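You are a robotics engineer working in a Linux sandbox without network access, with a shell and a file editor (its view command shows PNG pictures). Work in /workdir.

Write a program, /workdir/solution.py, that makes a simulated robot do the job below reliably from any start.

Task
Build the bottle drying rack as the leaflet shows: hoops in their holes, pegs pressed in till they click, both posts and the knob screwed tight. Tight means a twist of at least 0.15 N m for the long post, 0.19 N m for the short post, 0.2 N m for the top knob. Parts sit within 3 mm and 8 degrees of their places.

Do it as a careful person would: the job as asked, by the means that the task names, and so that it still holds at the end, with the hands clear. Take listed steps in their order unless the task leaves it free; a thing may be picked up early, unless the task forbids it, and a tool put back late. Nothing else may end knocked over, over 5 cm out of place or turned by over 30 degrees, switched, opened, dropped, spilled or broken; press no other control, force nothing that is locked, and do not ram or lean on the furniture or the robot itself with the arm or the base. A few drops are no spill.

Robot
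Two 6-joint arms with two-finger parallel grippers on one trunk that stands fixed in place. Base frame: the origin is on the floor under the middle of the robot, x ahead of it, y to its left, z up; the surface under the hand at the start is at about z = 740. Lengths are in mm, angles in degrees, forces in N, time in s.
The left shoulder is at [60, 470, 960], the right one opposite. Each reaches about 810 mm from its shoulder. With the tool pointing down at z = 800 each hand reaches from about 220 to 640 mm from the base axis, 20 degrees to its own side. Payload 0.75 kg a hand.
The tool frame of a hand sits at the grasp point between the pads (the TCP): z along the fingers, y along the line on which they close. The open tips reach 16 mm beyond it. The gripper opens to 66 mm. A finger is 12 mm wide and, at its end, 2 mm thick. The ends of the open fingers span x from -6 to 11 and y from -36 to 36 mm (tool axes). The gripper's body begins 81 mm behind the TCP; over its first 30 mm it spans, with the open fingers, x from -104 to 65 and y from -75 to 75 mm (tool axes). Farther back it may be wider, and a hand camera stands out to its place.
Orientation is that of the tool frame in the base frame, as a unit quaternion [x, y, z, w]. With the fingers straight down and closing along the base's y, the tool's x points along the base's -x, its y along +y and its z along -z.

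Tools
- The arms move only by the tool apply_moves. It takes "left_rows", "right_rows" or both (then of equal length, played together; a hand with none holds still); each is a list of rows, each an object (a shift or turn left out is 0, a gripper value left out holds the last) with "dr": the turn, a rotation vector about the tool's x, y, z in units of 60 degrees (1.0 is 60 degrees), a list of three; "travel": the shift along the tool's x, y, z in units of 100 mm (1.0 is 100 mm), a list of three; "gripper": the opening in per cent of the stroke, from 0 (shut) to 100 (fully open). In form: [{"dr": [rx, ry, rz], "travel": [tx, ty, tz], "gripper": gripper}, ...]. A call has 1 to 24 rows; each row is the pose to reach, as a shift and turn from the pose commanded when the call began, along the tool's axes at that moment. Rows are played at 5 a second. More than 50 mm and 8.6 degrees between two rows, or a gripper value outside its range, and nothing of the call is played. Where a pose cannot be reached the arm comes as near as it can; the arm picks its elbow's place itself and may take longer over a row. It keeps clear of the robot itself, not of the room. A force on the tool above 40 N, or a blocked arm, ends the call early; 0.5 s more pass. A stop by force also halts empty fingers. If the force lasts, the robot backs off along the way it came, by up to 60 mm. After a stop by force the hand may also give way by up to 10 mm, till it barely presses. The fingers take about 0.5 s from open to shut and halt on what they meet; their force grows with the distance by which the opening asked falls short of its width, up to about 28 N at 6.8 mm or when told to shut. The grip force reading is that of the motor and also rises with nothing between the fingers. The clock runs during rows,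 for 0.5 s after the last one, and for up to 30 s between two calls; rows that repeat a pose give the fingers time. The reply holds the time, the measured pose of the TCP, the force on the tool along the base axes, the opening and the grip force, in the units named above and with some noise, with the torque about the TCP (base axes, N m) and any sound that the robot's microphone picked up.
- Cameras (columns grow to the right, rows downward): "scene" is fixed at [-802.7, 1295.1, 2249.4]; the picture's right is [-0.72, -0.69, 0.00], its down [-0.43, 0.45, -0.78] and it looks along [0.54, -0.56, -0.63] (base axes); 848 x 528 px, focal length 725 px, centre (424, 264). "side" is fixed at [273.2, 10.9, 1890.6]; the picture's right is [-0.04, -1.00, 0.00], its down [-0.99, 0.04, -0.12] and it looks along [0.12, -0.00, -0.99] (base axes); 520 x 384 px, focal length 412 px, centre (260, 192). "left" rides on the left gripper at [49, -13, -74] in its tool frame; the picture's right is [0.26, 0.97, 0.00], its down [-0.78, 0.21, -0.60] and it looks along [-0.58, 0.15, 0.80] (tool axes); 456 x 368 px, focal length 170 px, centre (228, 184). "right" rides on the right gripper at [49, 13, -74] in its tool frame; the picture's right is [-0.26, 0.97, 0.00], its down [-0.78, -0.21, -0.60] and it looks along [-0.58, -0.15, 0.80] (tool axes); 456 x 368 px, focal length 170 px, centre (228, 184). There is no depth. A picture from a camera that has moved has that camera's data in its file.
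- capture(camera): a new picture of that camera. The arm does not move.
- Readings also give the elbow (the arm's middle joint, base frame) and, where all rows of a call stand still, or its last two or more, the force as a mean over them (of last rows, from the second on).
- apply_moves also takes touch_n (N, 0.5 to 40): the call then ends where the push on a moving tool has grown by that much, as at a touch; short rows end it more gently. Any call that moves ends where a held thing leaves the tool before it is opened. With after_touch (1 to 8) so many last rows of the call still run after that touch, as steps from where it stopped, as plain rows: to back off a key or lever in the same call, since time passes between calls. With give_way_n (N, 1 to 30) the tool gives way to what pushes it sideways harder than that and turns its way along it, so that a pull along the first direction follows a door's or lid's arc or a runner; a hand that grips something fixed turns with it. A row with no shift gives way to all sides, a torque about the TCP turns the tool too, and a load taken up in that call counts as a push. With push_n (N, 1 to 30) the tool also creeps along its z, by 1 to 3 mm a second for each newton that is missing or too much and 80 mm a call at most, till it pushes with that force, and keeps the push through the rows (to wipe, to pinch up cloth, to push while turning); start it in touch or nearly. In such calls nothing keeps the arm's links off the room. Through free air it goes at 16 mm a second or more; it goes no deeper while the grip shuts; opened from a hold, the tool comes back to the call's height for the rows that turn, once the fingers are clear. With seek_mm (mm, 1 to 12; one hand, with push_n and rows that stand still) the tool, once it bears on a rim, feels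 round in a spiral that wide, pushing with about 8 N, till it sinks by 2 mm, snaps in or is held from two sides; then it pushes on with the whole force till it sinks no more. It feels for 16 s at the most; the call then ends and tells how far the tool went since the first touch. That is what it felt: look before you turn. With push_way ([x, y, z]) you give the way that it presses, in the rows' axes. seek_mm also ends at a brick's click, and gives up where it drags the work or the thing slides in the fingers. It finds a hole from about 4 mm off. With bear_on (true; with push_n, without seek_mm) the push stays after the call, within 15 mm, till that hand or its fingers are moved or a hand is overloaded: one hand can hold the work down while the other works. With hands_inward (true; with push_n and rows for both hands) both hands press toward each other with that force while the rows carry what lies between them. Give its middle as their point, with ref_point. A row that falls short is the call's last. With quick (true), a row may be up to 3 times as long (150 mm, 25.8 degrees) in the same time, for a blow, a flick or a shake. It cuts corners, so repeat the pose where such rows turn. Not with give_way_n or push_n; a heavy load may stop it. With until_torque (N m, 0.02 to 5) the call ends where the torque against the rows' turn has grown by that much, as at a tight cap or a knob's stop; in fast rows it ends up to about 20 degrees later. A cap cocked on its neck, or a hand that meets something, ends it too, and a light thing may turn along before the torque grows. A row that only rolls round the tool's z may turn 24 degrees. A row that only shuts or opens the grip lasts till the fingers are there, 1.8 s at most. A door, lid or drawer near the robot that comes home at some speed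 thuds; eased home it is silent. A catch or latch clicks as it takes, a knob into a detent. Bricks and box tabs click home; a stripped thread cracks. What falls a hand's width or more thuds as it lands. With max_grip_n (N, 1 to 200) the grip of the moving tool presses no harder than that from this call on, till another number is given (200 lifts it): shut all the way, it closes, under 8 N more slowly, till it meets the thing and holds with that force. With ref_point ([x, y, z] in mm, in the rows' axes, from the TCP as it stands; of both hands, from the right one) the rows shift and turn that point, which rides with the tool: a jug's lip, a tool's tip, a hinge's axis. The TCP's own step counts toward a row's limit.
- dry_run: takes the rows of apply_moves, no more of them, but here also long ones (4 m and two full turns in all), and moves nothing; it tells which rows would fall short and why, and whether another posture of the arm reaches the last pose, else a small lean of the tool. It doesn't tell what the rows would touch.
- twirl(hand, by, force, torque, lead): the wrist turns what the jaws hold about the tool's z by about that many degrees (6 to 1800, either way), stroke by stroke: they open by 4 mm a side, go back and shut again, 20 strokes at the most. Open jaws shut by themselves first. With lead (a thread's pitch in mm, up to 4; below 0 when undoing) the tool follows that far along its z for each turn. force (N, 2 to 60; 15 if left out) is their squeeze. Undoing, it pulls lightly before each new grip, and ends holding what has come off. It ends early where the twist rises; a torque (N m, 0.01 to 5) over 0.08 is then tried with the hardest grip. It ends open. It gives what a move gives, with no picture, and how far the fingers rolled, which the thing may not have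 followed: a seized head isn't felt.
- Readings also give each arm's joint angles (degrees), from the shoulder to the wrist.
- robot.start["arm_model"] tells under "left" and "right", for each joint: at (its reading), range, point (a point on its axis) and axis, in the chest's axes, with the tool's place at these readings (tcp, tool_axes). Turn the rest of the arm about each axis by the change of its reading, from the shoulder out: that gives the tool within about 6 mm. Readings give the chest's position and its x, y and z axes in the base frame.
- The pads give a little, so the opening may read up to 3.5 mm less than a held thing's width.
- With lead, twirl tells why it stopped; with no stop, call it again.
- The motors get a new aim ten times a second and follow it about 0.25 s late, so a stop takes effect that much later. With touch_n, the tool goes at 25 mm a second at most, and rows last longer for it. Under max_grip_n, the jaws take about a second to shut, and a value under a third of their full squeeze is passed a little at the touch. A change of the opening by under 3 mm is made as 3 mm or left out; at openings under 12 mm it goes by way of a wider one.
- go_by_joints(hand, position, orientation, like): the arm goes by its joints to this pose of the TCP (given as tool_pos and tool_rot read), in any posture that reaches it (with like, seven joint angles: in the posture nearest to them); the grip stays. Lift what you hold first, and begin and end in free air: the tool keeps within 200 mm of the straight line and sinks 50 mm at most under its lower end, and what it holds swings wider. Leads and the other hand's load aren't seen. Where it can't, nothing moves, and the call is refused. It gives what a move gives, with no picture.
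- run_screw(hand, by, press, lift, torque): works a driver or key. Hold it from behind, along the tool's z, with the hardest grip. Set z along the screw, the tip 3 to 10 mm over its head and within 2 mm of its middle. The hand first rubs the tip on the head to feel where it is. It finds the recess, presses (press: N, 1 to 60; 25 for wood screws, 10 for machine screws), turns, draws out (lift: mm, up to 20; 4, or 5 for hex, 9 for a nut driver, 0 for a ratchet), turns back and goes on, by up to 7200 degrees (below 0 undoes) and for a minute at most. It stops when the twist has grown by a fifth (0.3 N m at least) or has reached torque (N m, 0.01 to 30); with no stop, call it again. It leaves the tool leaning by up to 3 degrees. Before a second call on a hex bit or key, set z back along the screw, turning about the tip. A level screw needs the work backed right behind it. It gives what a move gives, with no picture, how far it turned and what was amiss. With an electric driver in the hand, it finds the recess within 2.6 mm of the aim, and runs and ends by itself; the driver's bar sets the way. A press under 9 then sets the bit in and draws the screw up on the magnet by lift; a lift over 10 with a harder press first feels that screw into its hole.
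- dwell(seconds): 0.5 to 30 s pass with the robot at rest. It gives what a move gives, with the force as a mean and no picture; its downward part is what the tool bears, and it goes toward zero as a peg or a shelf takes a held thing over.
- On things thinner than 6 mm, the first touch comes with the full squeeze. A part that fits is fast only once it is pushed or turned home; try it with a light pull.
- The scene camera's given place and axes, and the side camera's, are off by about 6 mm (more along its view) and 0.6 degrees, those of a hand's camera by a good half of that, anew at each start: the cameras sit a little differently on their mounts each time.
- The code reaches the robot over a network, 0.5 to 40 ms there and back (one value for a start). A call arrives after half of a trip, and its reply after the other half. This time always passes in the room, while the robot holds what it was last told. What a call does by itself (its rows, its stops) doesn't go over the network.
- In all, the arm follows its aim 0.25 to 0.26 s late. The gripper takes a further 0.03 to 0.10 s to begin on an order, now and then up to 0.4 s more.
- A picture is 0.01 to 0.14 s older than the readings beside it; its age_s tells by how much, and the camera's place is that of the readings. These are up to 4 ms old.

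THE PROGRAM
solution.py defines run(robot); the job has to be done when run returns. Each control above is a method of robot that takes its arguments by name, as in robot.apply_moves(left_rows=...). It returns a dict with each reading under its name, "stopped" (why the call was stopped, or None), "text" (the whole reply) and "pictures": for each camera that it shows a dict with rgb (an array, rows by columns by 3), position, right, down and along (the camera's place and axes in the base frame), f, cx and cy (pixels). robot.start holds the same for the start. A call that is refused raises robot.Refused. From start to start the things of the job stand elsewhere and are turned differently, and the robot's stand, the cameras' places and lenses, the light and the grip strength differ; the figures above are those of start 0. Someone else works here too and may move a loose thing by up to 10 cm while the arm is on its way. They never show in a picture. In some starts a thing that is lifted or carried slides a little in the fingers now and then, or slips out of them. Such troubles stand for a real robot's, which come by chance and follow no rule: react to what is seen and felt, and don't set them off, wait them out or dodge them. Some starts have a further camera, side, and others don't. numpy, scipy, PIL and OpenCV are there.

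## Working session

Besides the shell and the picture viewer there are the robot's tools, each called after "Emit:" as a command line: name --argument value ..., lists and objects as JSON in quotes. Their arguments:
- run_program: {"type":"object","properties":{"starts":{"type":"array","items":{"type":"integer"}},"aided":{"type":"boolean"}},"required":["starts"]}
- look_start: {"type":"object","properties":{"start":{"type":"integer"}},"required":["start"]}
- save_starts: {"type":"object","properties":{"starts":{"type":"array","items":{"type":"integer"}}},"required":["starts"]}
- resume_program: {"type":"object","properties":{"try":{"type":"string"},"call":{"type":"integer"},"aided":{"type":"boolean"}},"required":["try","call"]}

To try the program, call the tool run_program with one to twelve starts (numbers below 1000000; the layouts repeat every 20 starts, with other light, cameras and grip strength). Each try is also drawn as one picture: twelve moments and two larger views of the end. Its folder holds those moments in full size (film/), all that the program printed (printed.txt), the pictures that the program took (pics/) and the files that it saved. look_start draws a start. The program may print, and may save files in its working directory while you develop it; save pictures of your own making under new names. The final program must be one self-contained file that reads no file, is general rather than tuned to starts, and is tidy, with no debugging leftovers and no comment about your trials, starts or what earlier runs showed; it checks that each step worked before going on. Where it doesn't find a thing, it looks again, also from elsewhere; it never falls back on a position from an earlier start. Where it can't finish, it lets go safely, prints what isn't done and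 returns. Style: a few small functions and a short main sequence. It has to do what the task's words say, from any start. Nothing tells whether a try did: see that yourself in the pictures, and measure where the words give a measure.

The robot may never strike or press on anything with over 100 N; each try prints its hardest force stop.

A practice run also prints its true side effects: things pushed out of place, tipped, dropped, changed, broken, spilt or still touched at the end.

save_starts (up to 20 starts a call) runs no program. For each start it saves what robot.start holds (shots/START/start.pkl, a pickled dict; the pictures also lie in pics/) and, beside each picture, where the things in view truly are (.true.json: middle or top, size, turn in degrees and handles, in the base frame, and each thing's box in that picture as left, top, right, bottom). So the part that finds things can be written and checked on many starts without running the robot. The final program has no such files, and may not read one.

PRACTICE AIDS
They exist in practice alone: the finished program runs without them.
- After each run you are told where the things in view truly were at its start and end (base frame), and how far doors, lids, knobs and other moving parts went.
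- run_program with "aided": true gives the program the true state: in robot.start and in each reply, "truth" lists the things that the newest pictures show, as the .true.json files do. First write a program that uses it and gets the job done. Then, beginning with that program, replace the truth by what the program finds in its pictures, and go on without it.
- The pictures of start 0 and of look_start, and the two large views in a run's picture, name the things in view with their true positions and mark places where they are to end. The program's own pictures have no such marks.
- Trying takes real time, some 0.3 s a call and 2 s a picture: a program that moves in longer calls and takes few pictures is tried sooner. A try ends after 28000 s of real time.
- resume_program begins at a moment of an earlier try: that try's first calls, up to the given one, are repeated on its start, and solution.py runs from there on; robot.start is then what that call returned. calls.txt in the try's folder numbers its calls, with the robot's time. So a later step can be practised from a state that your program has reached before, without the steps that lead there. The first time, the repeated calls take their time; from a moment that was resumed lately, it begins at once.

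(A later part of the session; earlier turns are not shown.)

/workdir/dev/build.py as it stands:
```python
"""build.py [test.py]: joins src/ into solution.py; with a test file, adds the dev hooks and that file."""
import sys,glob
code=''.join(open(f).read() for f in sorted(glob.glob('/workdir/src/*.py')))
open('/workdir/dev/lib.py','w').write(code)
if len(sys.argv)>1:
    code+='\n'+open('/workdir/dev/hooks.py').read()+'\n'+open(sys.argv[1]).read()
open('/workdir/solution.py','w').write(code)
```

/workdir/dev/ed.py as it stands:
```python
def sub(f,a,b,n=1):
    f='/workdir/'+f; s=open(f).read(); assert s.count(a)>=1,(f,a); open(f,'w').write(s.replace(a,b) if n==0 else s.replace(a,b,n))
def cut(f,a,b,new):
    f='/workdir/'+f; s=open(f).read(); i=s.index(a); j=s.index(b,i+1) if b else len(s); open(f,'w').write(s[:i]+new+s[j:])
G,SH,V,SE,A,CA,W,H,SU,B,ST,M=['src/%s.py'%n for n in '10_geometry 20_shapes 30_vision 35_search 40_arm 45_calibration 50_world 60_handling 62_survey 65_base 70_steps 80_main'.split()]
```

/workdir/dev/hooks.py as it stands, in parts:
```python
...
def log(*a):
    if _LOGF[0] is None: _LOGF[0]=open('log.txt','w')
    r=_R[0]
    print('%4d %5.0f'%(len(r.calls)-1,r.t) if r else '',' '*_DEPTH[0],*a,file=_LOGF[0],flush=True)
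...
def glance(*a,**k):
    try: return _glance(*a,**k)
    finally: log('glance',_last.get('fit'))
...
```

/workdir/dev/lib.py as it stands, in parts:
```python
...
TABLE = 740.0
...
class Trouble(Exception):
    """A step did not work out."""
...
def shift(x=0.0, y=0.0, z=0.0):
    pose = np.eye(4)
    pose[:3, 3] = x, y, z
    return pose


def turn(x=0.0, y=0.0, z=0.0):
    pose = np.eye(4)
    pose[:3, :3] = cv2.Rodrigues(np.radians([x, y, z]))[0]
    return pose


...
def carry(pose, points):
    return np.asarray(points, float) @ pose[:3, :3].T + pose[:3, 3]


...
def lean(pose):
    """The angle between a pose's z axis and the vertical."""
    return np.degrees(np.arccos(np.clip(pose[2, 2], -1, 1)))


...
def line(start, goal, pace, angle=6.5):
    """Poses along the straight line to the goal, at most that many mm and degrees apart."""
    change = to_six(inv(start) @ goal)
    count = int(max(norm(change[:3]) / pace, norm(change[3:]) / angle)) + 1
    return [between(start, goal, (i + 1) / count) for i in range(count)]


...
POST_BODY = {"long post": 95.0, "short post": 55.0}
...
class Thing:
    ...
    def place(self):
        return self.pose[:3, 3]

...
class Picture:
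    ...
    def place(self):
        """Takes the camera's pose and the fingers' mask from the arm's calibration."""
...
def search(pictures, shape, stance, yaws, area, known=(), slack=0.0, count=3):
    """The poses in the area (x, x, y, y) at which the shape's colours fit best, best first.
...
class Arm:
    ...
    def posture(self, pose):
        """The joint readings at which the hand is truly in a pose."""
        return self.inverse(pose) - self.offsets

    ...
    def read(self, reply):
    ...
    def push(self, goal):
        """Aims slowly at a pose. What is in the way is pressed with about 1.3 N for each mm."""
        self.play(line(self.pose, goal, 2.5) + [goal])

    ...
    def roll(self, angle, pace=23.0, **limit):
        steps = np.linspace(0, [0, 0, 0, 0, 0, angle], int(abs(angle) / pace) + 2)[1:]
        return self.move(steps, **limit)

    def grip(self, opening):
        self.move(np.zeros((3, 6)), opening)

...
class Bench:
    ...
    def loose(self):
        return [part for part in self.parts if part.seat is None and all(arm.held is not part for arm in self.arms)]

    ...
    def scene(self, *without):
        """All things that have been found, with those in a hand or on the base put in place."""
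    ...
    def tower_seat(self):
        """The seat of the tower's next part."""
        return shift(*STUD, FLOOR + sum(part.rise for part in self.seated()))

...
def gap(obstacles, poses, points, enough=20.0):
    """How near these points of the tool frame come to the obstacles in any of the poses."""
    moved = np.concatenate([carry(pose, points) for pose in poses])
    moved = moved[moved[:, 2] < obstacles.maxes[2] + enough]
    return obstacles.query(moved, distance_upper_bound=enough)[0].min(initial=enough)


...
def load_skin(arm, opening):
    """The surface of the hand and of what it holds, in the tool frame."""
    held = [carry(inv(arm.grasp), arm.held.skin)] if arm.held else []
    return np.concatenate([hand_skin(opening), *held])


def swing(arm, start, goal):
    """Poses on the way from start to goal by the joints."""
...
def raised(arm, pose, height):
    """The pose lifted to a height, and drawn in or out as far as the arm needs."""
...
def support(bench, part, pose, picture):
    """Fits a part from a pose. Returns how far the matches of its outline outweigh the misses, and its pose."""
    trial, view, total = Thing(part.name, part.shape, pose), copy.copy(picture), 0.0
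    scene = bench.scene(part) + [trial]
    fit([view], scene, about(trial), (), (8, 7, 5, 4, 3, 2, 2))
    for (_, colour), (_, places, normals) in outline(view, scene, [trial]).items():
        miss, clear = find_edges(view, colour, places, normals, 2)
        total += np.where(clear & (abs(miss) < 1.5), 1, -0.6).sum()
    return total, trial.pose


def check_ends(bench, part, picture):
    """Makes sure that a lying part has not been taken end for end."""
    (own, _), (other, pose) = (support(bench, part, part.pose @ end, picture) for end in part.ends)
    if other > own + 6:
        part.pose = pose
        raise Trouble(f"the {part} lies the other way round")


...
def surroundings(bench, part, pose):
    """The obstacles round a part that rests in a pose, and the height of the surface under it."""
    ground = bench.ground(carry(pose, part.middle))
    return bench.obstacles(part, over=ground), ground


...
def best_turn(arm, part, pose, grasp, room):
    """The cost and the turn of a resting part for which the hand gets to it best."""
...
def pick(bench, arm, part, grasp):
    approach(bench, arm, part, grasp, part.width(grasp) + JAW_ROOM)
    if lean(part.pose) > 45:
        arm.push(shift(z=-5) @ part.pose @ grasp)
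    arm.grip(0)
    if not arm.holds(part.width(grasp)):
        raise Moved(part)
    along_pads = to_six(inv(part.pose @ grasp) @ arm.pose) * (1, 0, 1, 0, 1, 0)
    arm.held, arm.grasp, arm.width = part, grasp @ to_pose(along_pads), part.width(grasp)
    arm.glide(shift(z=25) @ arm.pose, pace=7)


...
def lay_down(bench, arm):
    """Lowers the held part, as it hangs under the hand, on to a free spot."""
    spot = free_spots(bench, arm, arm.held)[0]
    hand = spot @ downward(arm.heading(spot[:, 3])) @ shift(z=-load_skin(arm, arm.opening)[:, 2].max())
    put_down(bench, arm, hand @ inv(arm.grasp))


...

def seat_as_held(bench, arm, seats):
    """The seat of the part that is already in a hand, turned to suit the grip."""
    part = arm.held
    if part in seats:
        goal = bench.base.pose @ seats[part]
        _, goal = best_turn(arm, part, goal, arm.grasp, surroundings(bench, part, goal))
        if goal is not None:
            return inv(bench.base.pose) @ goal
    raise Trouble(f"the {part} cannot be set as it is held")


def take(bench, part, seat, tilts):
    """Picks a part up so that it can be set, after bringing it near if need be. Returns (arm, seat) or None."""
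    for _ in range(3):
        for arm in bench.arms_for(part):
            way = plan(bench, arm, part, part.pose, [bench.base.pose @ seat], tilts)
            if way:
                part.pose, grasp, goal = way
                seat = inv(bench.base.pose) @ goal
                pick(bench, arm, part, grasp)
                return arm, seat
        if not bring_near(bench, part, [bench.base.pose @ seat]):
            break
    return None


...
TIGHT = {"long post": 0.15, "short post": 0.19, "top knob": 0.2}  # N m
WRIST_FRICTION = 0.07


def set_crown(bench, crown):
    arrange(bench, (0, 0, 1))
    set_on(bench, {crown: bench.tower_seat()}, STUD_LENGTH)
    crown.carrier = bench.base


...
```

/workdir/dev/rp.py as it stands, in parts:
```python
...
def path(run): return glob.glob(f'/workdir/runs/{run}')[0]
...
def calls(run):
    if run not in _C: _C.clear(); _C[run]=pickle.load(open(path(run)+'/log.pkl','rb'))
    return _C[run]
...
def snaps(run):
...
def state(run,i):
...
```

View /workdir/view/a.png

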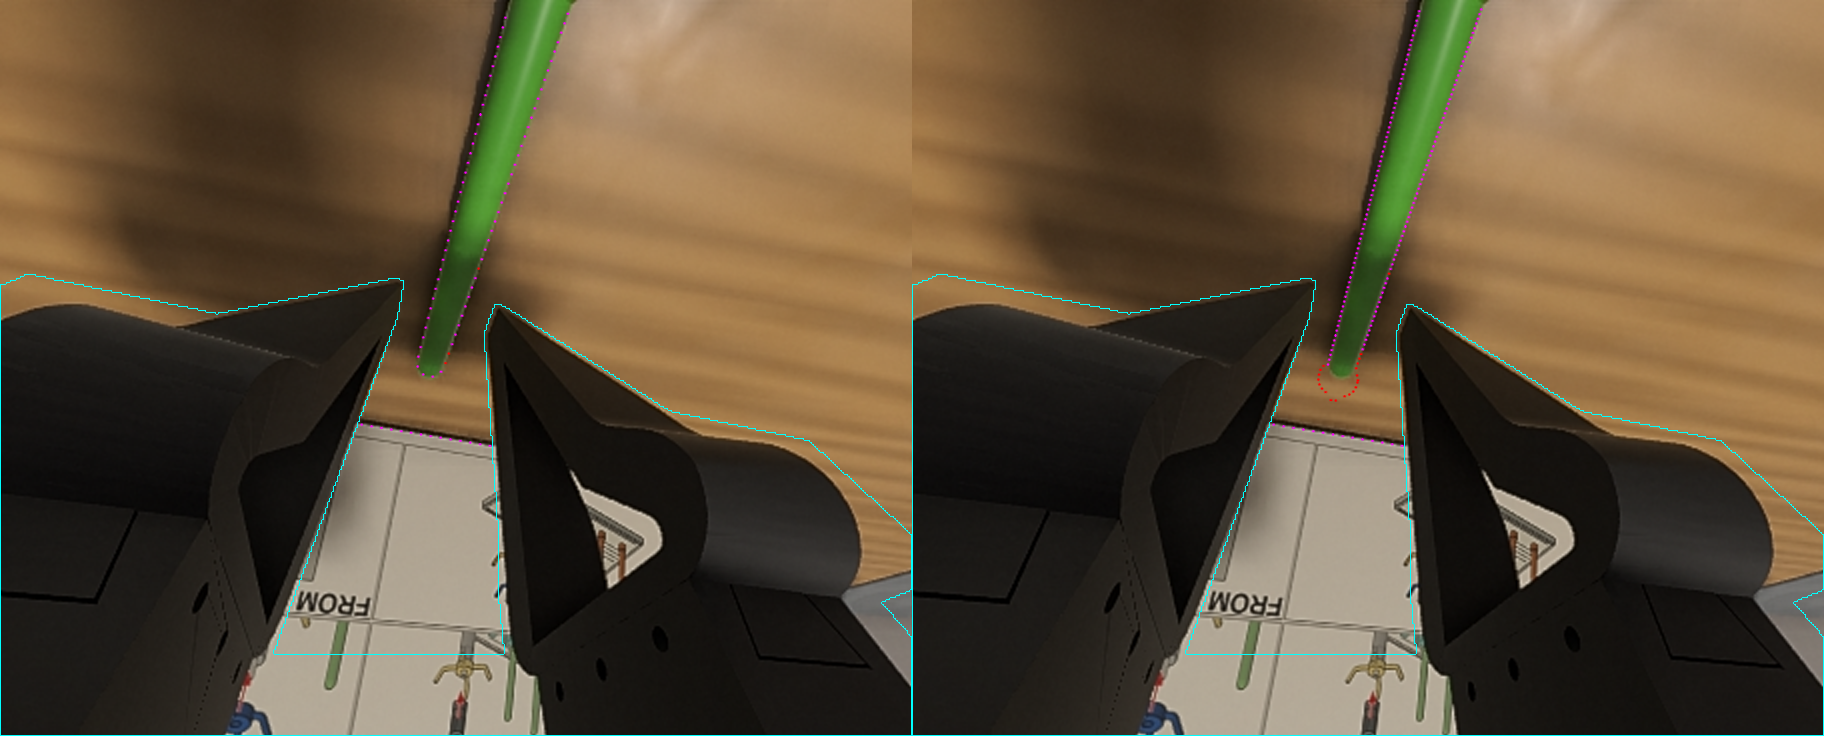

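```bash
cd /workdir; cat src/30_vision.py; cat dev/x2.py
```

```text
# ------------------------------------------------------------------ vision

HUES = {"teal": (150, 198, .2, .45), "green": (70, 140, .2, .5), "orange": (8, 46, .3, .6),
        "yellow": (38, 62, .35, .65), "blue": (205, 240, .2, .35), "wood": (14, 52, .15, .3),
        "olive": (55, 160, .12, .25)}
CAMERA_PLAY = (.5, .5, .5, .15, .15, .15)
STEADY = (.2, .2, .2, .05, .05, .05)
ON_TABLE = (15, 15, .3, .1, .1, 8)
STANDING = (8, 8, 1.5, .3, .3, 8)
LYING = (8, 8, 4, 4, 4, 8)


class Picture:
    """A hand camera's picture, with the camera's pose and a mask of the hand's own fingers."""

    def __init__(self, data, arm):
        self.data, self.arm, self.joints, self.opening = data, arm, arm.joints, arm.opening
        self.rgb = np.asarray(data["rgb"], np.float32)
        self.hsv = cv2.cvtColor(self.rgb / 255, cv2.COLOR_RGB2HSV)
        self.f, self.centre = data["f"], np.array([data["cx"], data["cy"]]) - 0.5
        self.place()

    def place(self):
        """Takes the camera's pose and the fingers' mask from the arm's calibration."""
        self.pose, self.tints = self.arm.camera(self.joints), {}
        blind = np.zeros(self.rgb.shape[:2], np.uint8)
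        for piece in finger_pieces(self.opening):
            seen = carry(inv(self.arm.mount), piece)
            cv2.fillConvexPoly(blind, cv2.convexHull(self.pixels(seen[seen[:, 2] > 5]).astype(np.int32)), 1)
        blind[-40:] = 1
        self.blind = cv2.dilate(blind, np.ones((3, 3))) > 0
        self.room = np.zeros_like(self.blind)

    def mask_room(self, area):
        """Marks the pixels that look past the table top (x, x, y, y)."""
        rows, columns = np.indices(self.blind.shape)
        rays = np.dstack([columns - self.centre[0], rows - self.centre[1], np.full(rows.shape, self.f)])
        rays = rays @ self.pose[:3, :3].T
        spots = self.pose[:2, 3] + rays[..., :2] * (self.pose[2, 3] - TABLE) / np.maximum(-rays[..., 2:], 1)
        self.room = ((spots < np.add(area[::2], 6)) | (spots > np.add(area[1::2], (200, -6)))).any(2)

    def pixels(self, points):
        """The pixels of points given in the camera's axes."""
        return points[..., :2] / np.maximum(points[..., 2:], 1) * self.f + self.centre

    def project(self, points):
        return self.pixels(carry(inv(self.pose), points))

    def tint(self, colour):
        """How well each pixel goes with a colour, from 0 to about 1."""
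        if colour not in self.tints:
            self.tints[colour] = self.match(colour).astype(np.float32)
        return self.tints[colour]

    def match(self, colour):
        hue, strength, light = np.moveaxis(self.hsv, 2, 0)
        if colour in HUES:
            low, high, pale, rich = HUES[colour]
            tint = (ramp(hue, low - 6, low + 6) * ramp(hue, high + 6, high - 6)
                    * ramp(strength, pale, rich) * ramp(light, .06, .14))
            if colour == "orange":  # wood has the same hue, but is paler
                return tint * (1 + 0.7 * ramp(strength, .6, .8))
            return tint * (ramp(self.blueness() - self.arm.cast, .2, .5) if colour == "blue" else 1)
        if colour == "glossy teal":  # its wall mirrors the table
            return np.maximum(self.tint("teal"), self.tint("olive") * ramp(strength, .6, .45))
        if colour == "white":
            return ramp(strength, .4, .2) * ramp(light, .25, .4)
        if colour == "paper":
            return ramp(strength, .36, .22)
        if colour == "black":
            return ramp(light, .45, .2)
        if colour == "slate":
            return ramp(self.blueness(), -.25, -.1) * ramp(strength, .6, .4)
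        blueness = self.blueness() - self.arm.cast
        return ramp(blueness, -.36, -.22) * ramp(blueness, -.02, -.07) * ramp(strength, .45, .3)

    def blueness(self):
        smooth = cv2.GaussianBlur(self.rgb, (0, 0), 0.7) + 2
        return np.log(smooth[..., 2] / smooth[..., 0])


def sample(image, places):
    places = places.astype(np.float32)
    return cv2.remap(image, places[..., 0], places[..., 1], cv2.INTER_LINEAR,
                     borderMode=cv2.BORDER_REPLICATE)


def paint(picture, scene):
    """Draws the scene's pieces from far to near. Returns the drawing and the pieces' hulls."""
    view = inv(picture.pose)
    pieces = [(carry(view @ thing.pose, points), colour, thing)
              for thing in scene for points, colour in thing.shape]
    pieces.sort(key=lambda piece: (piece[1] not in FLAT, -norm(piece[0].mean(0))))
    drawing, hulls = np.full(picture.blind.shape, -1, np.int32), []
    for points, colour, thing in pieces:
        points = points[points[:, 2] > 8]
        if len(points) > 2:
            pixels = picture.pixels(points)
            order = cv2.convexHull(pixels.astype(np.float32), returnPoints=False)[:, 0]
            cv2.fillConvexPoly(drawing, np.round(pixels[order] * 16).astype(np.int32),
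                               len(hulls), shift=4)
            hulls.append((points[order], pixels[order], colour, thing))
    drawing[picture.blind] = len(hulls)
    return drawing, hulls


def trace(points, pixels, size):
    """Evenly spaced points on a hull's outline that lie in the picture, with their normals."""
    sides = np.roll(pixels, -1, 0) - pixels
    lengths = norm(sides, axis=1) + 1e-9
    ends = np.cumsum(lengths)
    along = np.arange(1, ends[-1], 2.5 if ends[-1] < 500 else 5)
    side = np.searchsorted(ends, along)
    share = (1 - (ends[side] - along) / lengths[side])[:, None]
    places = pixels[side] + share * sides[side]
    start, end = points[side], np.roll(points, -1, 0)[side]
    share = share * start[:, 2:] / (share * start[:, 2:] + (1 - share) * end[:, 2:])
    normals = sides[side, ::-1] * [1, -1] / lengths[side, None]
    inside = ((places > 4) & (places < np.array(size[::-1]) - 5)).all(1)
    return (start + share * (end - start))[inside], places[inside], normals[inside]


def outline(picture, scene, wanted):
    """Where the wanted things' edges should show: {(thing, colour): (points, pixels, normals)}."""
    drawing, hulls = paint(picture, scene)
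    colours = np.array([hull[2] for hull in hulls] + ["hand", "room"])
    found = {}
    for index, (points, pixels, colour, thing) in enumerate(hulls):
        if thing.carrier in wanted:
            points, places, normals = trace(points, pixels, drawing.shape)
            inner, outer, beyond = (drawing[tuple(np.round(places + d * normals).astype(int).T[::-1])]
                                    for d in (-1, 1.5, 3))
            shows = ((inner == index) & (outer < index) & (beyond < len(hulls))
                     & (colours[outer] != colour) & (colours[beyond] != colour))
            if shows.any():
                found.setdefault((thing.carrier, colour), []).append(
                    np.c_[carry(picture.pose, points), places, normals][shows])
    return {key: np.split(np.concatenate(rows), [3, 5], axis=1) for key, rows in found.items()}


def find_edges(picture, colour, places, normals, reach):
    """How far along each normal the colour ends, and whether it clearly does."""
    steps = np.arange(-reach - 2, reach + 2.1, 0.5)
    lines = places[:, None] + steps[None, :, None] * normals[:, None]
    profile = sample(picture.rgb, lines)
    contrast = norm(profile[:, 2:-6] - profile[:, 6:-2], axis=2)
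    tint = sample(picture.tint(colour), lines)
    drop = tint[:, 1:-7] - tint[:, 7:-1]
    if colour in PLAIN:
        score = .4 * drop + .6 * ramp(contrast, 0, 35) + contrast / 600
    else:
        score = drop * (.5 + .5 * ramp(contrast, 0, 40)) + contrast / 1000
    rows = np.arange(len(places))
    best = np.argmax(score * (1 - 0.3 * (steps[4:-4] / reach) ** 2), axis=1)
    near = profile[rows[:, None], best[:, None] + np.arange(9)]
    slopes = np.einsum("nkc,nc->nk", near[:, :-1] - near[:, 1:], near[:, 1] - near[:, 7])
    slopes = np.maximum(slopes, 0) ** 2
    fine = slopes @ (np.arange(8) / 2 - 1.75) / (slopes.sum(1) + 1e-9)
    return steps[4:-4][best] + fine, score[rows, best] > 0.3


def edge_slopes(picture, points, normals, frame):
    """How the points move along their normals, in pixels, per mm and degree of the frame."""
    seen = carry(inv(picture.pose), points)
    depth = seen[:, 2:]
    slope = np.c_[normals, -(normals * seen[:, :2]).sum(1, keepdims=True) / depth] * picture.f / depth
    slope = slope @ picture.pose[:3, :3].T @ frame[:3, :3]
    return np.c_[slope, np.radians(np.cross(carry(inv(frame), points), slope))]


def fit(pictures, scene, loose, fixed=(), reaches=(8, 5, 3, 2, 2), play=CAMERA_PLAY):
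    """Moves the loose things and the cameras till the outlines lie on the pictures' edges.

    loose maps a thing to (frame, doubt): how far it may shift and turn in that frame.
    Returns for each loose or fixed thing the share of its outline that matches, and its length.
    """
    movers = {**loose, **{picture: (picture.pose, play) for picture in pictures}}
    column = {mover: slice(6 * i, 6 * i + 6) for i, mover in enumerate(movers)}
    starts = {mover: inv(frame) @ mover.pose for mover, (frame, _) in movers.items()}
    prior = np.concatenate([doubt for _, doubt in movers.values()]) ** -2.0
    moves = np.zeros(len(prior))
    for reach in reaches:
        rows, misses, tally = [np.zeros((0, len(moves)))], [[]], {t: {} for t in (*loose, *fixed)}
        for picture in pictures:
            for (thing, colour), (points, places, normals) in outline(picture, scene, tally).items():
                miss, clear = find_edges(picture, colour, places, normals, reach)
                leeway = np.maximum(1, picture.f / norm(points - picture.pose[:3, 3], axis=1))
                tally[thing].setdefault(colour, []).extend(clear & (abs(miss) < leeway))
                slopes = np.zeros((len(miss), len(moves)))
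                for mover, sign in ((picture, -1), (thing, 1)):
                    if mover in movers:
                        slopes[:, column[mover]] = sign * edge_slopes(picture, points, normals, movers[mover][0])
                rows.append(slopes[clear])
                misses.append(miss[clear])
        moves += robust_step(np.concatenate(rows), np.concatenate(misses), prior, moves, reach)
        for mover, (frame, _) in movers.items():
            mover.pose = frame @ to_pose(moves[column[mover]]) @ starts[mover]
        for thing in scene:
            if thing.carrier is not thing:
                thing.pose = thing.carrier.pose @ thing.seat
    return {thing: match_share(list(hits.values())) for thing, hits in tally.items()}


def match_share(groups):
    """The share of an outline that matches, small parts of it counting for more, and its length."""
    lengths = np.array([len(group) for group in groups])
    shares = np.array([np.mean(group) for group in groups])
    return float(shares @ lengths ** 0.5 / max(sum(lengths ** 0.5), 1)), int(lengths.sum())


def robust_step(slopes, misses, prior, moves, reach):
    step = np.zeros(len(moves))
    for scale in np.array([.6, .4, .25, .2]) * reach:
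        weights = 1 / (1 + ((misses - slopes @ step) / scale) ** 2) ** 2 / max(.7, reach / 4) ** 2
        step = np.linalg.solve(slopes.T @ (slopes * weights[:, None]) + np.diag(prior),
                               slopes.T @ (weights * misses) - prior * moves)
    return step


def about(thing, doubt=None):
    """A thing's doubt, taken about its origin along the room's axes. A part's goes by its stance."""
    return {thing: (shift(*thing.place), doubt or (LYING if lean(thing.pose) > 45 else STANDING))}


from rp import *
import re
def support(bench, part, pose, picture):
    trial, view = Thing(part.name, part.shape, pose), copy.copy(picture)
    scene = bench.scene(part) + [trial]
    sh=fit([view], scene, about(trial), (), (8, 7, 5, 4, 3, 2, 2))[trial]
    E=[(find_edges(view, colour, places, normals, 2),np.maximum(1,view.f/norm(pts-view.pose[:3,3],axis=1))) for (_, colour), (pts, places, normals) in outline(view, scene, [trial]).items()]
    h=np.concatenate([c&(abs(m)<l) for (m,c),l in E]) if E else np.zeros(0)
    return sh[0],int(h.sum()),int(len(h)-h.sum()),trial.pose
for d in sorted(glob.glob('../runs/02[1235]_start*'))[int(sys.argv[1])::2]:
    run=d[8:]
    if not os.path.exists(d+'/snaps.pkl'): continue
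    for l in open(d+'/log.txt'):
        m=re.search(r"^ *(\d+) .*pick \('(left|right)', '(.*?)', array\(\[(.*?)\]",l)
        if m:
            v=np.array(m[4].split(','),float)
            if v[4]<45: continue
            C=calls(run); i=next(j for j in range(int(m[1])+1,len(C)) if C[j][0]=='capture')
            B,a,p=state(run,i); part=min((q for q in B.loose() if q.name==m[3] and q.pose is not None),key=lambda q:norm(q.place-v[:3]))
            try:
                a.look=lambda:p; p=glance(B,a,part)
            except Trouble: continue
            T=[t['centre'] for t in p.truth if t['name']==m[3]]; o=[]
            for end in part.ends:
                s,h,ms,pose=support(B,part,part.pose@end,p)
                e=norm(carry(pose,(0,0,(POST_BODY[m[3]]+24)/2))-T[0]) if T and 'post' in m[3] else -1
                o.append((s,h,ms,e))
            print(run[2:].replace('_start',' '),i,m[3],' | '.join('%.2f %d-%d e%.0f'%x for x in o),' => %.0f'%((o[1][1]-.6*o[1][2])-(o[0][1]-.6*o[0][2])),'FLIP'*int(o[0][3]>12),flush=True)
```

```bash
cd /workdir/dev; cat > e.py <<'E'
from ed import *
sub(H,'''    """Fits a part from a pose. Returns how far the matches of its outline outweigh the misses, and its pose."""''','''    """Fits a part from a pose. Returns by how many pixels its outline matches more than it misses, and its pose."""''')
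sub(H,'''        total += np.where(clear & (abs(miss) < 1.5), 1, -0.6).sum()
''','''        lengths = np.minimum(norm(places - np.roll(places, 1, 0), axis=1), 5)
        total += lengths @ np.where(clear & (abs(miss) < 1.5), 1, -0.6)
''')
sub(H,'other > own + 6','other > own + 20')
E
python3 e.py; cd ..; python3 dev/build.py dev/t0.py; cd dev; cat > x5.py <<'E'
from rp import *
import re
for d in sorted(glob.glob('../runs/02[12356]_start*'))[int(sys.argv[1])::2]:
    run=d[8:]
    if not os.path.exists(d+'/snaps.pkl'): continue
    for l in open(d+'/log.txt'):
        m=re.search(r"^ *(\d+) .*pick \('(left|right)', '(.*?)', array\(\[(.*?)\]",l)
        if m:
            v=np.array(m[4].split(','),float)
            if v[4]<45: continue
            C=calls(run); i=next(j for j in range(int(m[1])+1,len(C)) if C[j][0]=='capture')
            B,a,p=state(run,i); part=min((q for q in B.loose() if q.name==m[3] and q.pose is not None),key=lambda q:norm(q.place-v[:3]))
            try:
                a.look=lambda:p; p=glance(B,a,part)
            except Trouble: continue
            T=[t['centre'] for t in p.truth if t['name']==m[3]]; o=[]
            for end in part.ends:
                s,pose=support(B,part,part.pose@end,p)
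                e=norm(carry(pose,(0,0,(POST_BODY[m[3]]+24)/2))-T[0]) if T and 'post' in m[3] else -1
                o.append((s,e))
            print(run[2:].replace('_start',' '),i,m[3],' | '.join('%.0f e%.0f'%x for x in o),' => %.0f'%(o[1][0]-o[0][0]),'FLIP'*int(o[0][1]>12),flush=True)
E
nproc; (timeout 550 python3 x5.py 0 > /tmp/a.txt & timeout 550 python3 x5.py 1 > /tmp/b.txt; wait); cat /tmp/a.txt /tmp/b.txt | awk '{for(i=1;i<=NF;i++) if($i=="=>") print $(i+1), $0}' | sort -n -r | head -24;  cat /tmp/a.txt /tmp/b.txt | wc -l
```

```text
2
152 2 47 439 green peg 281 e-1 | 433 e-1  => 152 
96 6 217 415 short post 216 e27 | 312 e3  => 96 FLIP
73 6 231 358 green peg 274 e-1 | 347 e-1  => 73 
52 5 211 510 short post 213 e25 | 266 e3  => 52 FLIP
40 5 211 467 short post 210 e25 | 250 e2  => 40 FLIP
34 5 211 90 short post 137 e28 | 171 e4  => 34 FLIP
4 6 224 817 top knob 120 e-1 | 124 e-1  => 4 
-2 6 224 739 top knob 126 e-1 | 124 e-1  => -2 
-10 2 51 57 short post 127 e14 | 117 e30  => -10 FLIP
-17 5 211 545 short post 222 e4 | 205 e24  => -17 
-18 5 211 55 short post 160 e5 | 142 e29  => -18 
-22 5 214 404 short post 144 e15 | 121 e34  => -22 FLIP
-25 6 231 393 green peg 353 e-1 | 328 e-1  => -25 
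-26 2 46 584 green peg 355 e-1 | 330 e-1  => -26 
-34 6 224 777 top knob 159 e-1 | 125 e-1  => -34 
-35 5 214 422 short post 160 e10 | 125 e28  => -35 
-37 6 231 57 short post 150 e2 | 113 e27  => -37 
-42 6 231 574 long post 373 e3 | 331 e23  => -42 
-42 6 231 322 green peg 381 e-1 | 339 e-1  => -42 
-58 6 217 497 short post 185 e4 | 127 e27  => -58 
-59 6 239 538 short post 211 e1 | 152 e24  => -59 
-61 6 217 450 short post 275 e3 | 214 e27  => -61 
-64 6 235 258 green peg 384 e-1 | 320 e-1  => -64 
-64 3 204 352 short post 310 e2 | 246 e24  => -64 
83
```

```bash
cd /workdir/dev; cat > x4.py <<'E'
from rp import *
run='026_start224'
B,a,p=state(run,532)
C=calls(run); part=B.posts[1]
S=snaps(run); k=min(j for j in S if j>536); print(k)
a.read(C[536][2]); a.held=part; a.grasp=S[k]['arms']['right'][4]; a.width=26
print(a.joints,a.pose.round(2))
goal=shift(462,-279.4,745+25)@turn(z=135)@a.grasp
print(a.posture(goal),goal.round(2))
bench,arm=B,a
obstacles, points = bench.obstacles(arm.held), load_skin(arm, arm.opening)[::2]
start=arm.pose
def room(poses):
    lowest = min(carry(pose, points)[:, 2].min() for pose in poses)
    return min(gap(obstacles, poses, points), lowest - TABLE)
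print(room([start]),room([goal]))
for height in range(int(max(min(start[2, 3], goal[2, 3]), TABLE)), 1160, 25):
    first, last = raised(arm, start, height), raised(arm, goal, height)
    up, across, down = line(start, first, 20), swing(arm, first, last), line(last, goal, 20)
    print(height,first[:3,3],last[:3,3],'%.0f %.0f %.0f'%(room(up),room(across),room(down)))
print([(t.name,t.place.round()) for t in B.scene()])
E
python3 x4.py
```

```text
542
[ 39.4  38.6 104.1 -55.1  30.8 -43.7] [[   0.6   -0.7    0.5  447.7]
 [  -0.7   -0.7   -0.1 -263.6]
 [   0.4   -0.3   -0.9  789.3]
 [   0.     0.     0.     1. ]]
[   6.8   68.3   55.2   45.2  102.5 -135.1] [[   0.3   -0.7   -0.6  465.6]
 [  -0.3   -0.7    0.6 -283. ]
 [  -0.9    0.    -0.4  819.9]
 [   0.     0.     0.     1. ]]
5.462355178418516 20.0
789 [ 447.7 -263.6  789.3] [ 465.6 -283.   819.9] 5 -29 20
814 [ 447.7 -263.6  814. ] [ 465.6 -283.   819.9] 1 -18 20
839 [ 447.7 -263.6  839. ] [ 465.6 -283.   839. ] 2 1 20
864 [ 447.7 -263.6  864. ] [ 465.6 -283.   864. ] 2 16 20
889 [ 447.7 -263.6  889. ] [ 465.6 -283.   889. ] 2 20 20
914 [ 447.7 -263.6  914. ] [ 465.6 -283.   914. ] 2 20 20
939 [ 447.7 -263.6  939. ] [ 465.6 -283.   939. ] 2 20 20
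964 [ 447.7 -263.6  964. ] [ 465.6 -283.   964. ] 3 20 20
989 [ 447.7 -263.6  989. ] [ 465.6 -283.   989. ] 2 20 20
1014 [ 447.7 -263.6 1014. ] [ 465.6 -283.  1014. ] 2 20 20
1039 [ 447.7 -263.6 1039. ] [ 456.5 -287.2 1039. ] 3 20 20
1064 [ 447.7 -263.6 1064. ] [ 420.2 -303.9 1064. ] 3 20 20
1089 [ 447.7 -263.6 1089. ] [ 465.6 -283.   819.9] 2 20 20
1114 [ 447.7 -263.6 1114. ] [ 465.6 -283.   819.9] 2 20 20
1139 [ 447.7 -263.6 1139. ] [ 465.6 -283.   819.9] 3 20 20
[('rack base', array([364.,  15., 740.])), ('leaflet', array([661., -21., 740.])), ('mat', array([ 392., -319.,  740.])), ('insert', array([363., 383., 740.])), ('hoop', array([298., -74., 758.])), ('hoop', array([ 290., -113.,  758.])), ('hoop', array([306., -35., 758.])), ('orange peg', array([336., 102., 758.])), ('orange peg', array([323.,  38., 758.])), ('orange peg', array([349., 166., 758.])), ('green peg', array([416.,  19., 758.])), ('green peg', array([429.,  83., 758.])), ('green peg', array([442., 147., 758.])), ('yellow crown', array([382., -96., 853.])), ('blue crown', array([ 357., -385.,  746.])), ('top knob', array([ 363., -499.,  741.])), ('long post', array([382., -96., 758.])), ('short post', array([ 484., -298.,  785.]))]
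```

```bash
cd /workdir; cat src/65_base.py; cat dev/ed.py
```

```text
# ------------------------------------------------------------------ drawing the base within reach
# Places on the table are complex numbers here; the base's pose is (centre, facing).

PIVOT = 175.0  # the radius of gyration of the base's friction
CELL = 4.0
HANDLE_ROOM = 32.0


def flat(points):
    points = np.asarray(points, float)
    return points[..., 0] + 1j * points[..., 1]


def overreach(bench, centre, facing):
    """How far the hoops' slots, the pegs' slots and the stud lie beyond easy reach."""
    def distance(arm, place):
        return abs(centre + facing * place - flat(arm.shoulder))

    hoops = [np.minimum(*(distance(bench.left, flat(slot) + tilt) for tilt in (60j, -60j))) - 570
             for slot in HOOP_SLOTS]
    pegs = [distance(bench.left, flat(slot)) - 635 for slots in PEG_SLOTS.values() for slot in slots]
    return np.maximum([np.max(hoops, 0), np.max(pegs, 0), 2 * (distance(bench.right, flat(STUD)) - 525)], 0)


def slant_strain(arm, slot, facing):
    """How badly a hand that leans along the base gets to a slot: too far, or with the wrist straight."""
    way = facing * np.sign(((slot - flat(arm.shoulder)) / facing).real)
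    wrist = slot - 0.75 * HAND * way - flat(arm.shoulder)
    level = np.minimum(abs(wrist) / (UPPER_ARM + FOREARM), 1)
    straight = 0.75 * level * np.cos(np.angle(way / wrist)) + 0.66 * np.sqrt(1 - level ** 2)
    return ramp(level, .88, 1) + ramp(straight, .85, 1)


def hindrance(bench, centre, facing):
    """How much the base crowds parts that lie beside it, or stands amiss for setting a fallen hoop."""
    total = np.zeros(np.shape(centre))
    for part in bench.loose():
        if part.pose is not None and lean(part.pose) > 45:
            middle = carry(part.pose, part.middle)
            spot = (flat(middle) - centre) / facing
            if middle[2] < TABLE + FLOOR:
                total += 80 * ramp(np.maximum(abs(spot.real) - BASE_HALF[0], abs(spot.imag) - BASE_HALF[1]), 50, -10)
            if part in bench.hoops:
                slot = flat(next_seats(bench, [part], HOOP_SLOTS)[part][:, 3])
                total += 120 * slant_strain(bench.left, centre + facing * slot, facing)
    return total


def free_space(bench):
    """A function that tells how far the base's outline is from other things and the table's edge."""
    taken = np.ones((400, 250), np.uint8)
    taken[:, :int((bench.area[0] - 4) / CELL)] = 0
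    for thing in bench.scene(bench.base, *bench.seated()):
        points = carry(thing.pose, thing.skin)
        cells = np.int32(np.round((points[points[:, 2] < TABLE + 60, :2] + (0, 800)) / CELL))
        if len(cells) and bench.ground(thing.place) < TABLE + FLOOR:
            cv2.fillConvexPoly(taken, cv2.convexHull(cells), 0)
    space = CELL * (cv2.distanceTransform(taken, cv2.DIST_L2, 5) - cv2.distanceTransform(1 - taken, cv2.DIST_L2, 5))
    corners = flat([(1, 1), (-1, 1), (-1, -1), (1, -1)] * np.array(BASE_HALF)) / CELL
    rim = np.concatenate([np.linspace(a, b, int(abs(b - a) / 5), endpoint=False)
                          for a, b in zip(corners, np.roll(corners, 1))])
    table = np.array([np.min([np.roll(space, (-round(at.imag), -round(at.real)), (0, 1)) for at in rim * facing], 0)
                      for facing in np.exp(1j * np.radians(np.arange(0, 180, 2)))])

    def clearance(centre, facing):
        cells = (centre + 800j) / CELL + (.5 + .5j)
        return table[np.int32(np.round(np.angle(facing, True) / 2)) % 90,
                     np.int32(cells.imag).clip(0, 399), np.int32(cells.real).clip(0, 249)]

    return clearance


def pulled(centre, facing, handle, move):
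    """The base's pose after a point of it has been drawn along a straight line."""
    angle = np.angle(facing * handle / move)
    swung = 2 * np.arctan(np.tan(angle / 2) * np.exp(-abs(move * handle) / (PIVOT ** 2 + abs(handle) ** 2)))
    after = facing * np.exp(1j * (swung - angle))
    return centre + move + (facing - after) * handle, after


def free_handles(bench):
    """The empty sockets and the stud or, once all are filled, the sockets of the short pegs."""
    places = [(x, y + 25) for x, y in HOOP_SLOTS[::2]] + [*PEG_SLOTS["orange"], *PEG_SLOTS["green"], STUD]
    seats = [part.seat[:2, 3] for part in bench.seated()]
    return flat([place for place in places if all(norm(seat - place) > 30 for seat in seats)] or PEG_SLOTS["orange"])


def next_pulls(bench, clearance, centre, facing):
    """All the pulls from these poses: (pose's index, handle, move, effort, centre, facing)."""
    handles = free_handles(bench)[:, None, None]
    moves = np.exp(1j * np.radians(np.arange(0, 360, 15)))[:, None] * np.arange(14, 170, 14)
    centre, facing = centre[:, None, None, None], facing[:, None, None, None]
    before, start = clearance(centre, facing), centre + facing * handles
    reach = np.min([np.maximum(abs(start - flat(arm.shoulder)), abs(start + moves - flat(arm.shoulder)))
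                    for arm in bench.arms], 0)
    centre, facing = pulled(centre, facing, handles, moves)
    room = np.minimum.accumulate(clearance(centre, facing), axis=-1)
    effort = 4 + abs(moves) / 100 + 0.4 * np.maximum(20 - room, 0) + np.maximum(reach - 620, 0) / 10
    chosen = node, handle, way, length = np.nonzero((room >= np.minimum(before - 1, 6)) & (reach < 660))
    return node, handles[handle, 0, 0], moves[way, length], effort[chosen], centre[chosen], facing[chosen]


def best_pulls(bench, needs):
    """Searches the chains of pulls. Returns the first pulls (handle, move) that help, best first."""
    clearance, cheapest = free_space(bench), np.full((40, 80, 36), np.inf)
    centre, facing, effort = flat([bench.base.place]), flat([bench.base.pose[:, 0]]), np.zeros(1)
    now, firsts, found = (needs @ overreach(bench, centre, facing) + hindrance(bench, centre, facing))[0], None, {}
    while len(centre):
        node, handle, move, more, centre, facing = next_pulls(bench, clearance, centre, facing)
        firsts, effort = np.c_[handle, move] if firsts is None else firsts[node], effort[node] + more
        costs = effort + needs @ overreach(bench, centre, facing) + hindrance(bench, centre, facing)
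        order = np.argsort(costs)
        for index in order[:1000]:
            if costs[index] < found.get(tuple(firsts[index]), now):
                found[tuple(firsts[index])] = costs[index]
        cells = np.ravel_multi_index(np.int32([centre.real // 24, centre.imag // 24, np.angle(facing, True) // 10]),
                                     cheapest.shape, mode="wrap")
        keep = order[np.unique(cells[order], return_index=True)[1]]
        keep = keep[effort[keep] + 4 < np.minimum(cheapest.flat[cells[keep]], min(found.values(), default=now))]
        cheapest.flat[cells[keep]] = effort[keep]
        centre, facing, effort, firsts = centre[keep], facing[keep], effort[keep], firsts[keep]
    return sorted(found, key=found.get)


def pull_grip(bench, handle, move):
    """The arm and the pose in the base's axes in which it can best make a pull, or None."""
    base, options = bench.base, []
    spot = shift(handle.real, handle.imag, FLOOR + 7)
    for arm, heading, tilt, flip in itertools.product(bench.arms, range(0, 360, 15),
                                                      (0, 12, 24, 36), (0, 180)):
        grasp = spot @ downward(heading, tilt, flip) @ shift(-3, 0, -12)
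        hand = base.pose @ grasp
        ends = [hand, shift(move.real, move.imag) @ hand]
        if (tilt or not flip) and all(arm.reaches(end, 5) and arm.reaches(end @ shift(z=-CLEAR), 2) for end in ends):
            across = abs(np.sin(np.angle(flat(hand[:, 1]) / move)))
            options.append((max(awkwardness(arm, end) for end in ends) + tilt / 15 + 2 * across, arm, grasp))
    after = pulled(flat(base.place), flat(base.pose[:, 0]), handle, move)[1] / flat(base.pose[:, 0])
    swung = base.pose @ spot @ turn(z=-np.angle(after, True)) @ inv(spot)
    points = np.concatenate([base.skin, *(carry(part.seat, part.skin) for part in bench.seated())])
    points = carry(base.pose, points[(norm(points - spot[:3, 3], axis=1) > 14) & (points[:, 2] > RIM + 1)])
    own, others = cKDTree(points), bench.obstacles(base, *bench.seated())
    for _, arm, grasp in sorted(options, key=lambda option: option[0])[:40]:
        hands = way_in(base.pose @ grasp)
        if (gap(own, hands + [swung @ grasp], hand_skin(HANDLE_ROOM)) > 7 and
                gap(others, [shift(step.real, step.imag) @ hands[0] for step in np.linspace(0, move, 5)],
                    hand_skin(HANDLE_ROOM)) > 12):
            return arm, grasp
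    return None


def view_base(bench, arm, roll=0.0):
    travel(bench, arm, view_pose(arm, bench.base.place, 270, roll))
    locate_base(bench, [arm.look()])


def drag(bench, arm, grasp, move):
    """Takes the base by a socket or the stud and draws it along."""
    base = bench.base
    approach(bench, arm, base, grasp, HANDLE_ROOM)
    arm.grip(0)
    if not 4 < arm.opening < 21:
        raise Moved(base)
    start, handle = arm.pose, flat(carry(grasp, (3, 0, 12)))
    goal = shift(move.real, move.imag) @ start
    arm.play(line(start, goal, 7))
    lag = flat(goal[:, 3] - arm.pose[:, 3])
    arm.play(line(goal, shift(lag.real, lag.imag) @ goal, 7))
    centre, facing = pulled(flat(base.place), flat(base.pose[:, 0]), handle, flat(arm.pose[:, 3] - start[:, 3]))
    base.pose = shift(centre.real, centre.imag, TABLE) @ turn(z=np.angle(facing, True))
    let_go(arm)
    view_base(bench, arm)


def arrange(bench, needs):
    """Draws the base to where the arms reach its hoop slots, peg slots and stud, as far as needed."""
    visited = []
    while len(visited) < 16 and not any(arm.held for arm in bench.arms):
        pose = centre, facing = flat(bench.base.place), flat(bench.base.pose[:, 0])
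        strain = overreach(bench, *pose) @ np.round(needs) + hindrance(bench, *pose)
        if not strain or any(abs(centre - c) + PIVOT * abs(facing - f) < 10 for c, f in visited[:-1]):
            return
        if not visited:
            clear_way(bench)
        visited.append(pose)
        for handle, move in best_pulls(bench, needs)[:30]:
            grip = pull_grip(bench, handle, move)
            if grip:
                drag(bench, *grip, move)
                break
        else:
            return


def sub(f,a,b,n=1):
    f='/workdir/'+f; s=open(f).read(); assert s.count(a)>=1,(f,a); open(f,'w').write(s.replace(a,b) if n==0 else s.replace(a,b,n))
def cut(f,a,b,new):
    f='/workdir/'+f; s=open(f).read(); i=s.index(a); j=s.index(b,i+1) if b else len(s); open(f,'w').write(s[:i]+new+s[j:])
G,SH,V,SE,A,CA,W,H,SU,B,ST,M=['src/%s.py'%n for n in '10_geometry 20_shapes 30_vision 35_search 40_arm 45_calibration 50_world 60_handling 62_survey 65_base 70_steps 80_main'.split()]
```

```bash
cd /workdir/dev; cat > e.py <<'E'
from ed import *
cut(ST,'def seat_as_held','def take(','''def seat_as_held(bench, arm, seats, tilts):
    """The seat of the part that is already in a hand, turned to suit the grip. If none does, it is laid down."""
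    part = arm.held
    if part in seats and 180 - lean(arm.grasp) < max(tilts) + 25:
        goal = bench.base.pose @ seats[part]
        _, goal = best_turn(arm, part, goal, arm.grasp, surroundings(bench, part, goal))
        if goal is not None:
            return inv(bench.base.pose) @ goal
    lay_down(bench, arm)
    raise Trouble(f"the {part} cannot be set as it is held")


''')
sub(ST,'seat_as_held(bench, arm, seats)\n','seat_as_held(bench, arm, seats, tilts)\n')
sub(H,'''    if lean(part.pose) > 45:
        arm.push(''','''    if lean(part.pose) > 45 and norm(arm.force) < 10:
        arm.push(''')
sub(ST,'''WRIST_FRICTION = 0.07
''','''WRIST_FRICTION = 0.07
CROWN_LEAD = 2.0  # a crown is set this far back, as the part tightened on it drags it along
''')
sub(ST,'{crown: bench.tower_seat()}','{crown: bench.tower_seat() @ turn(z=CROWN_LEAD)}')
E
python3 e.py; cd ..; python3 dev/build.py dev/t4.py
```

```text
(no output)
```

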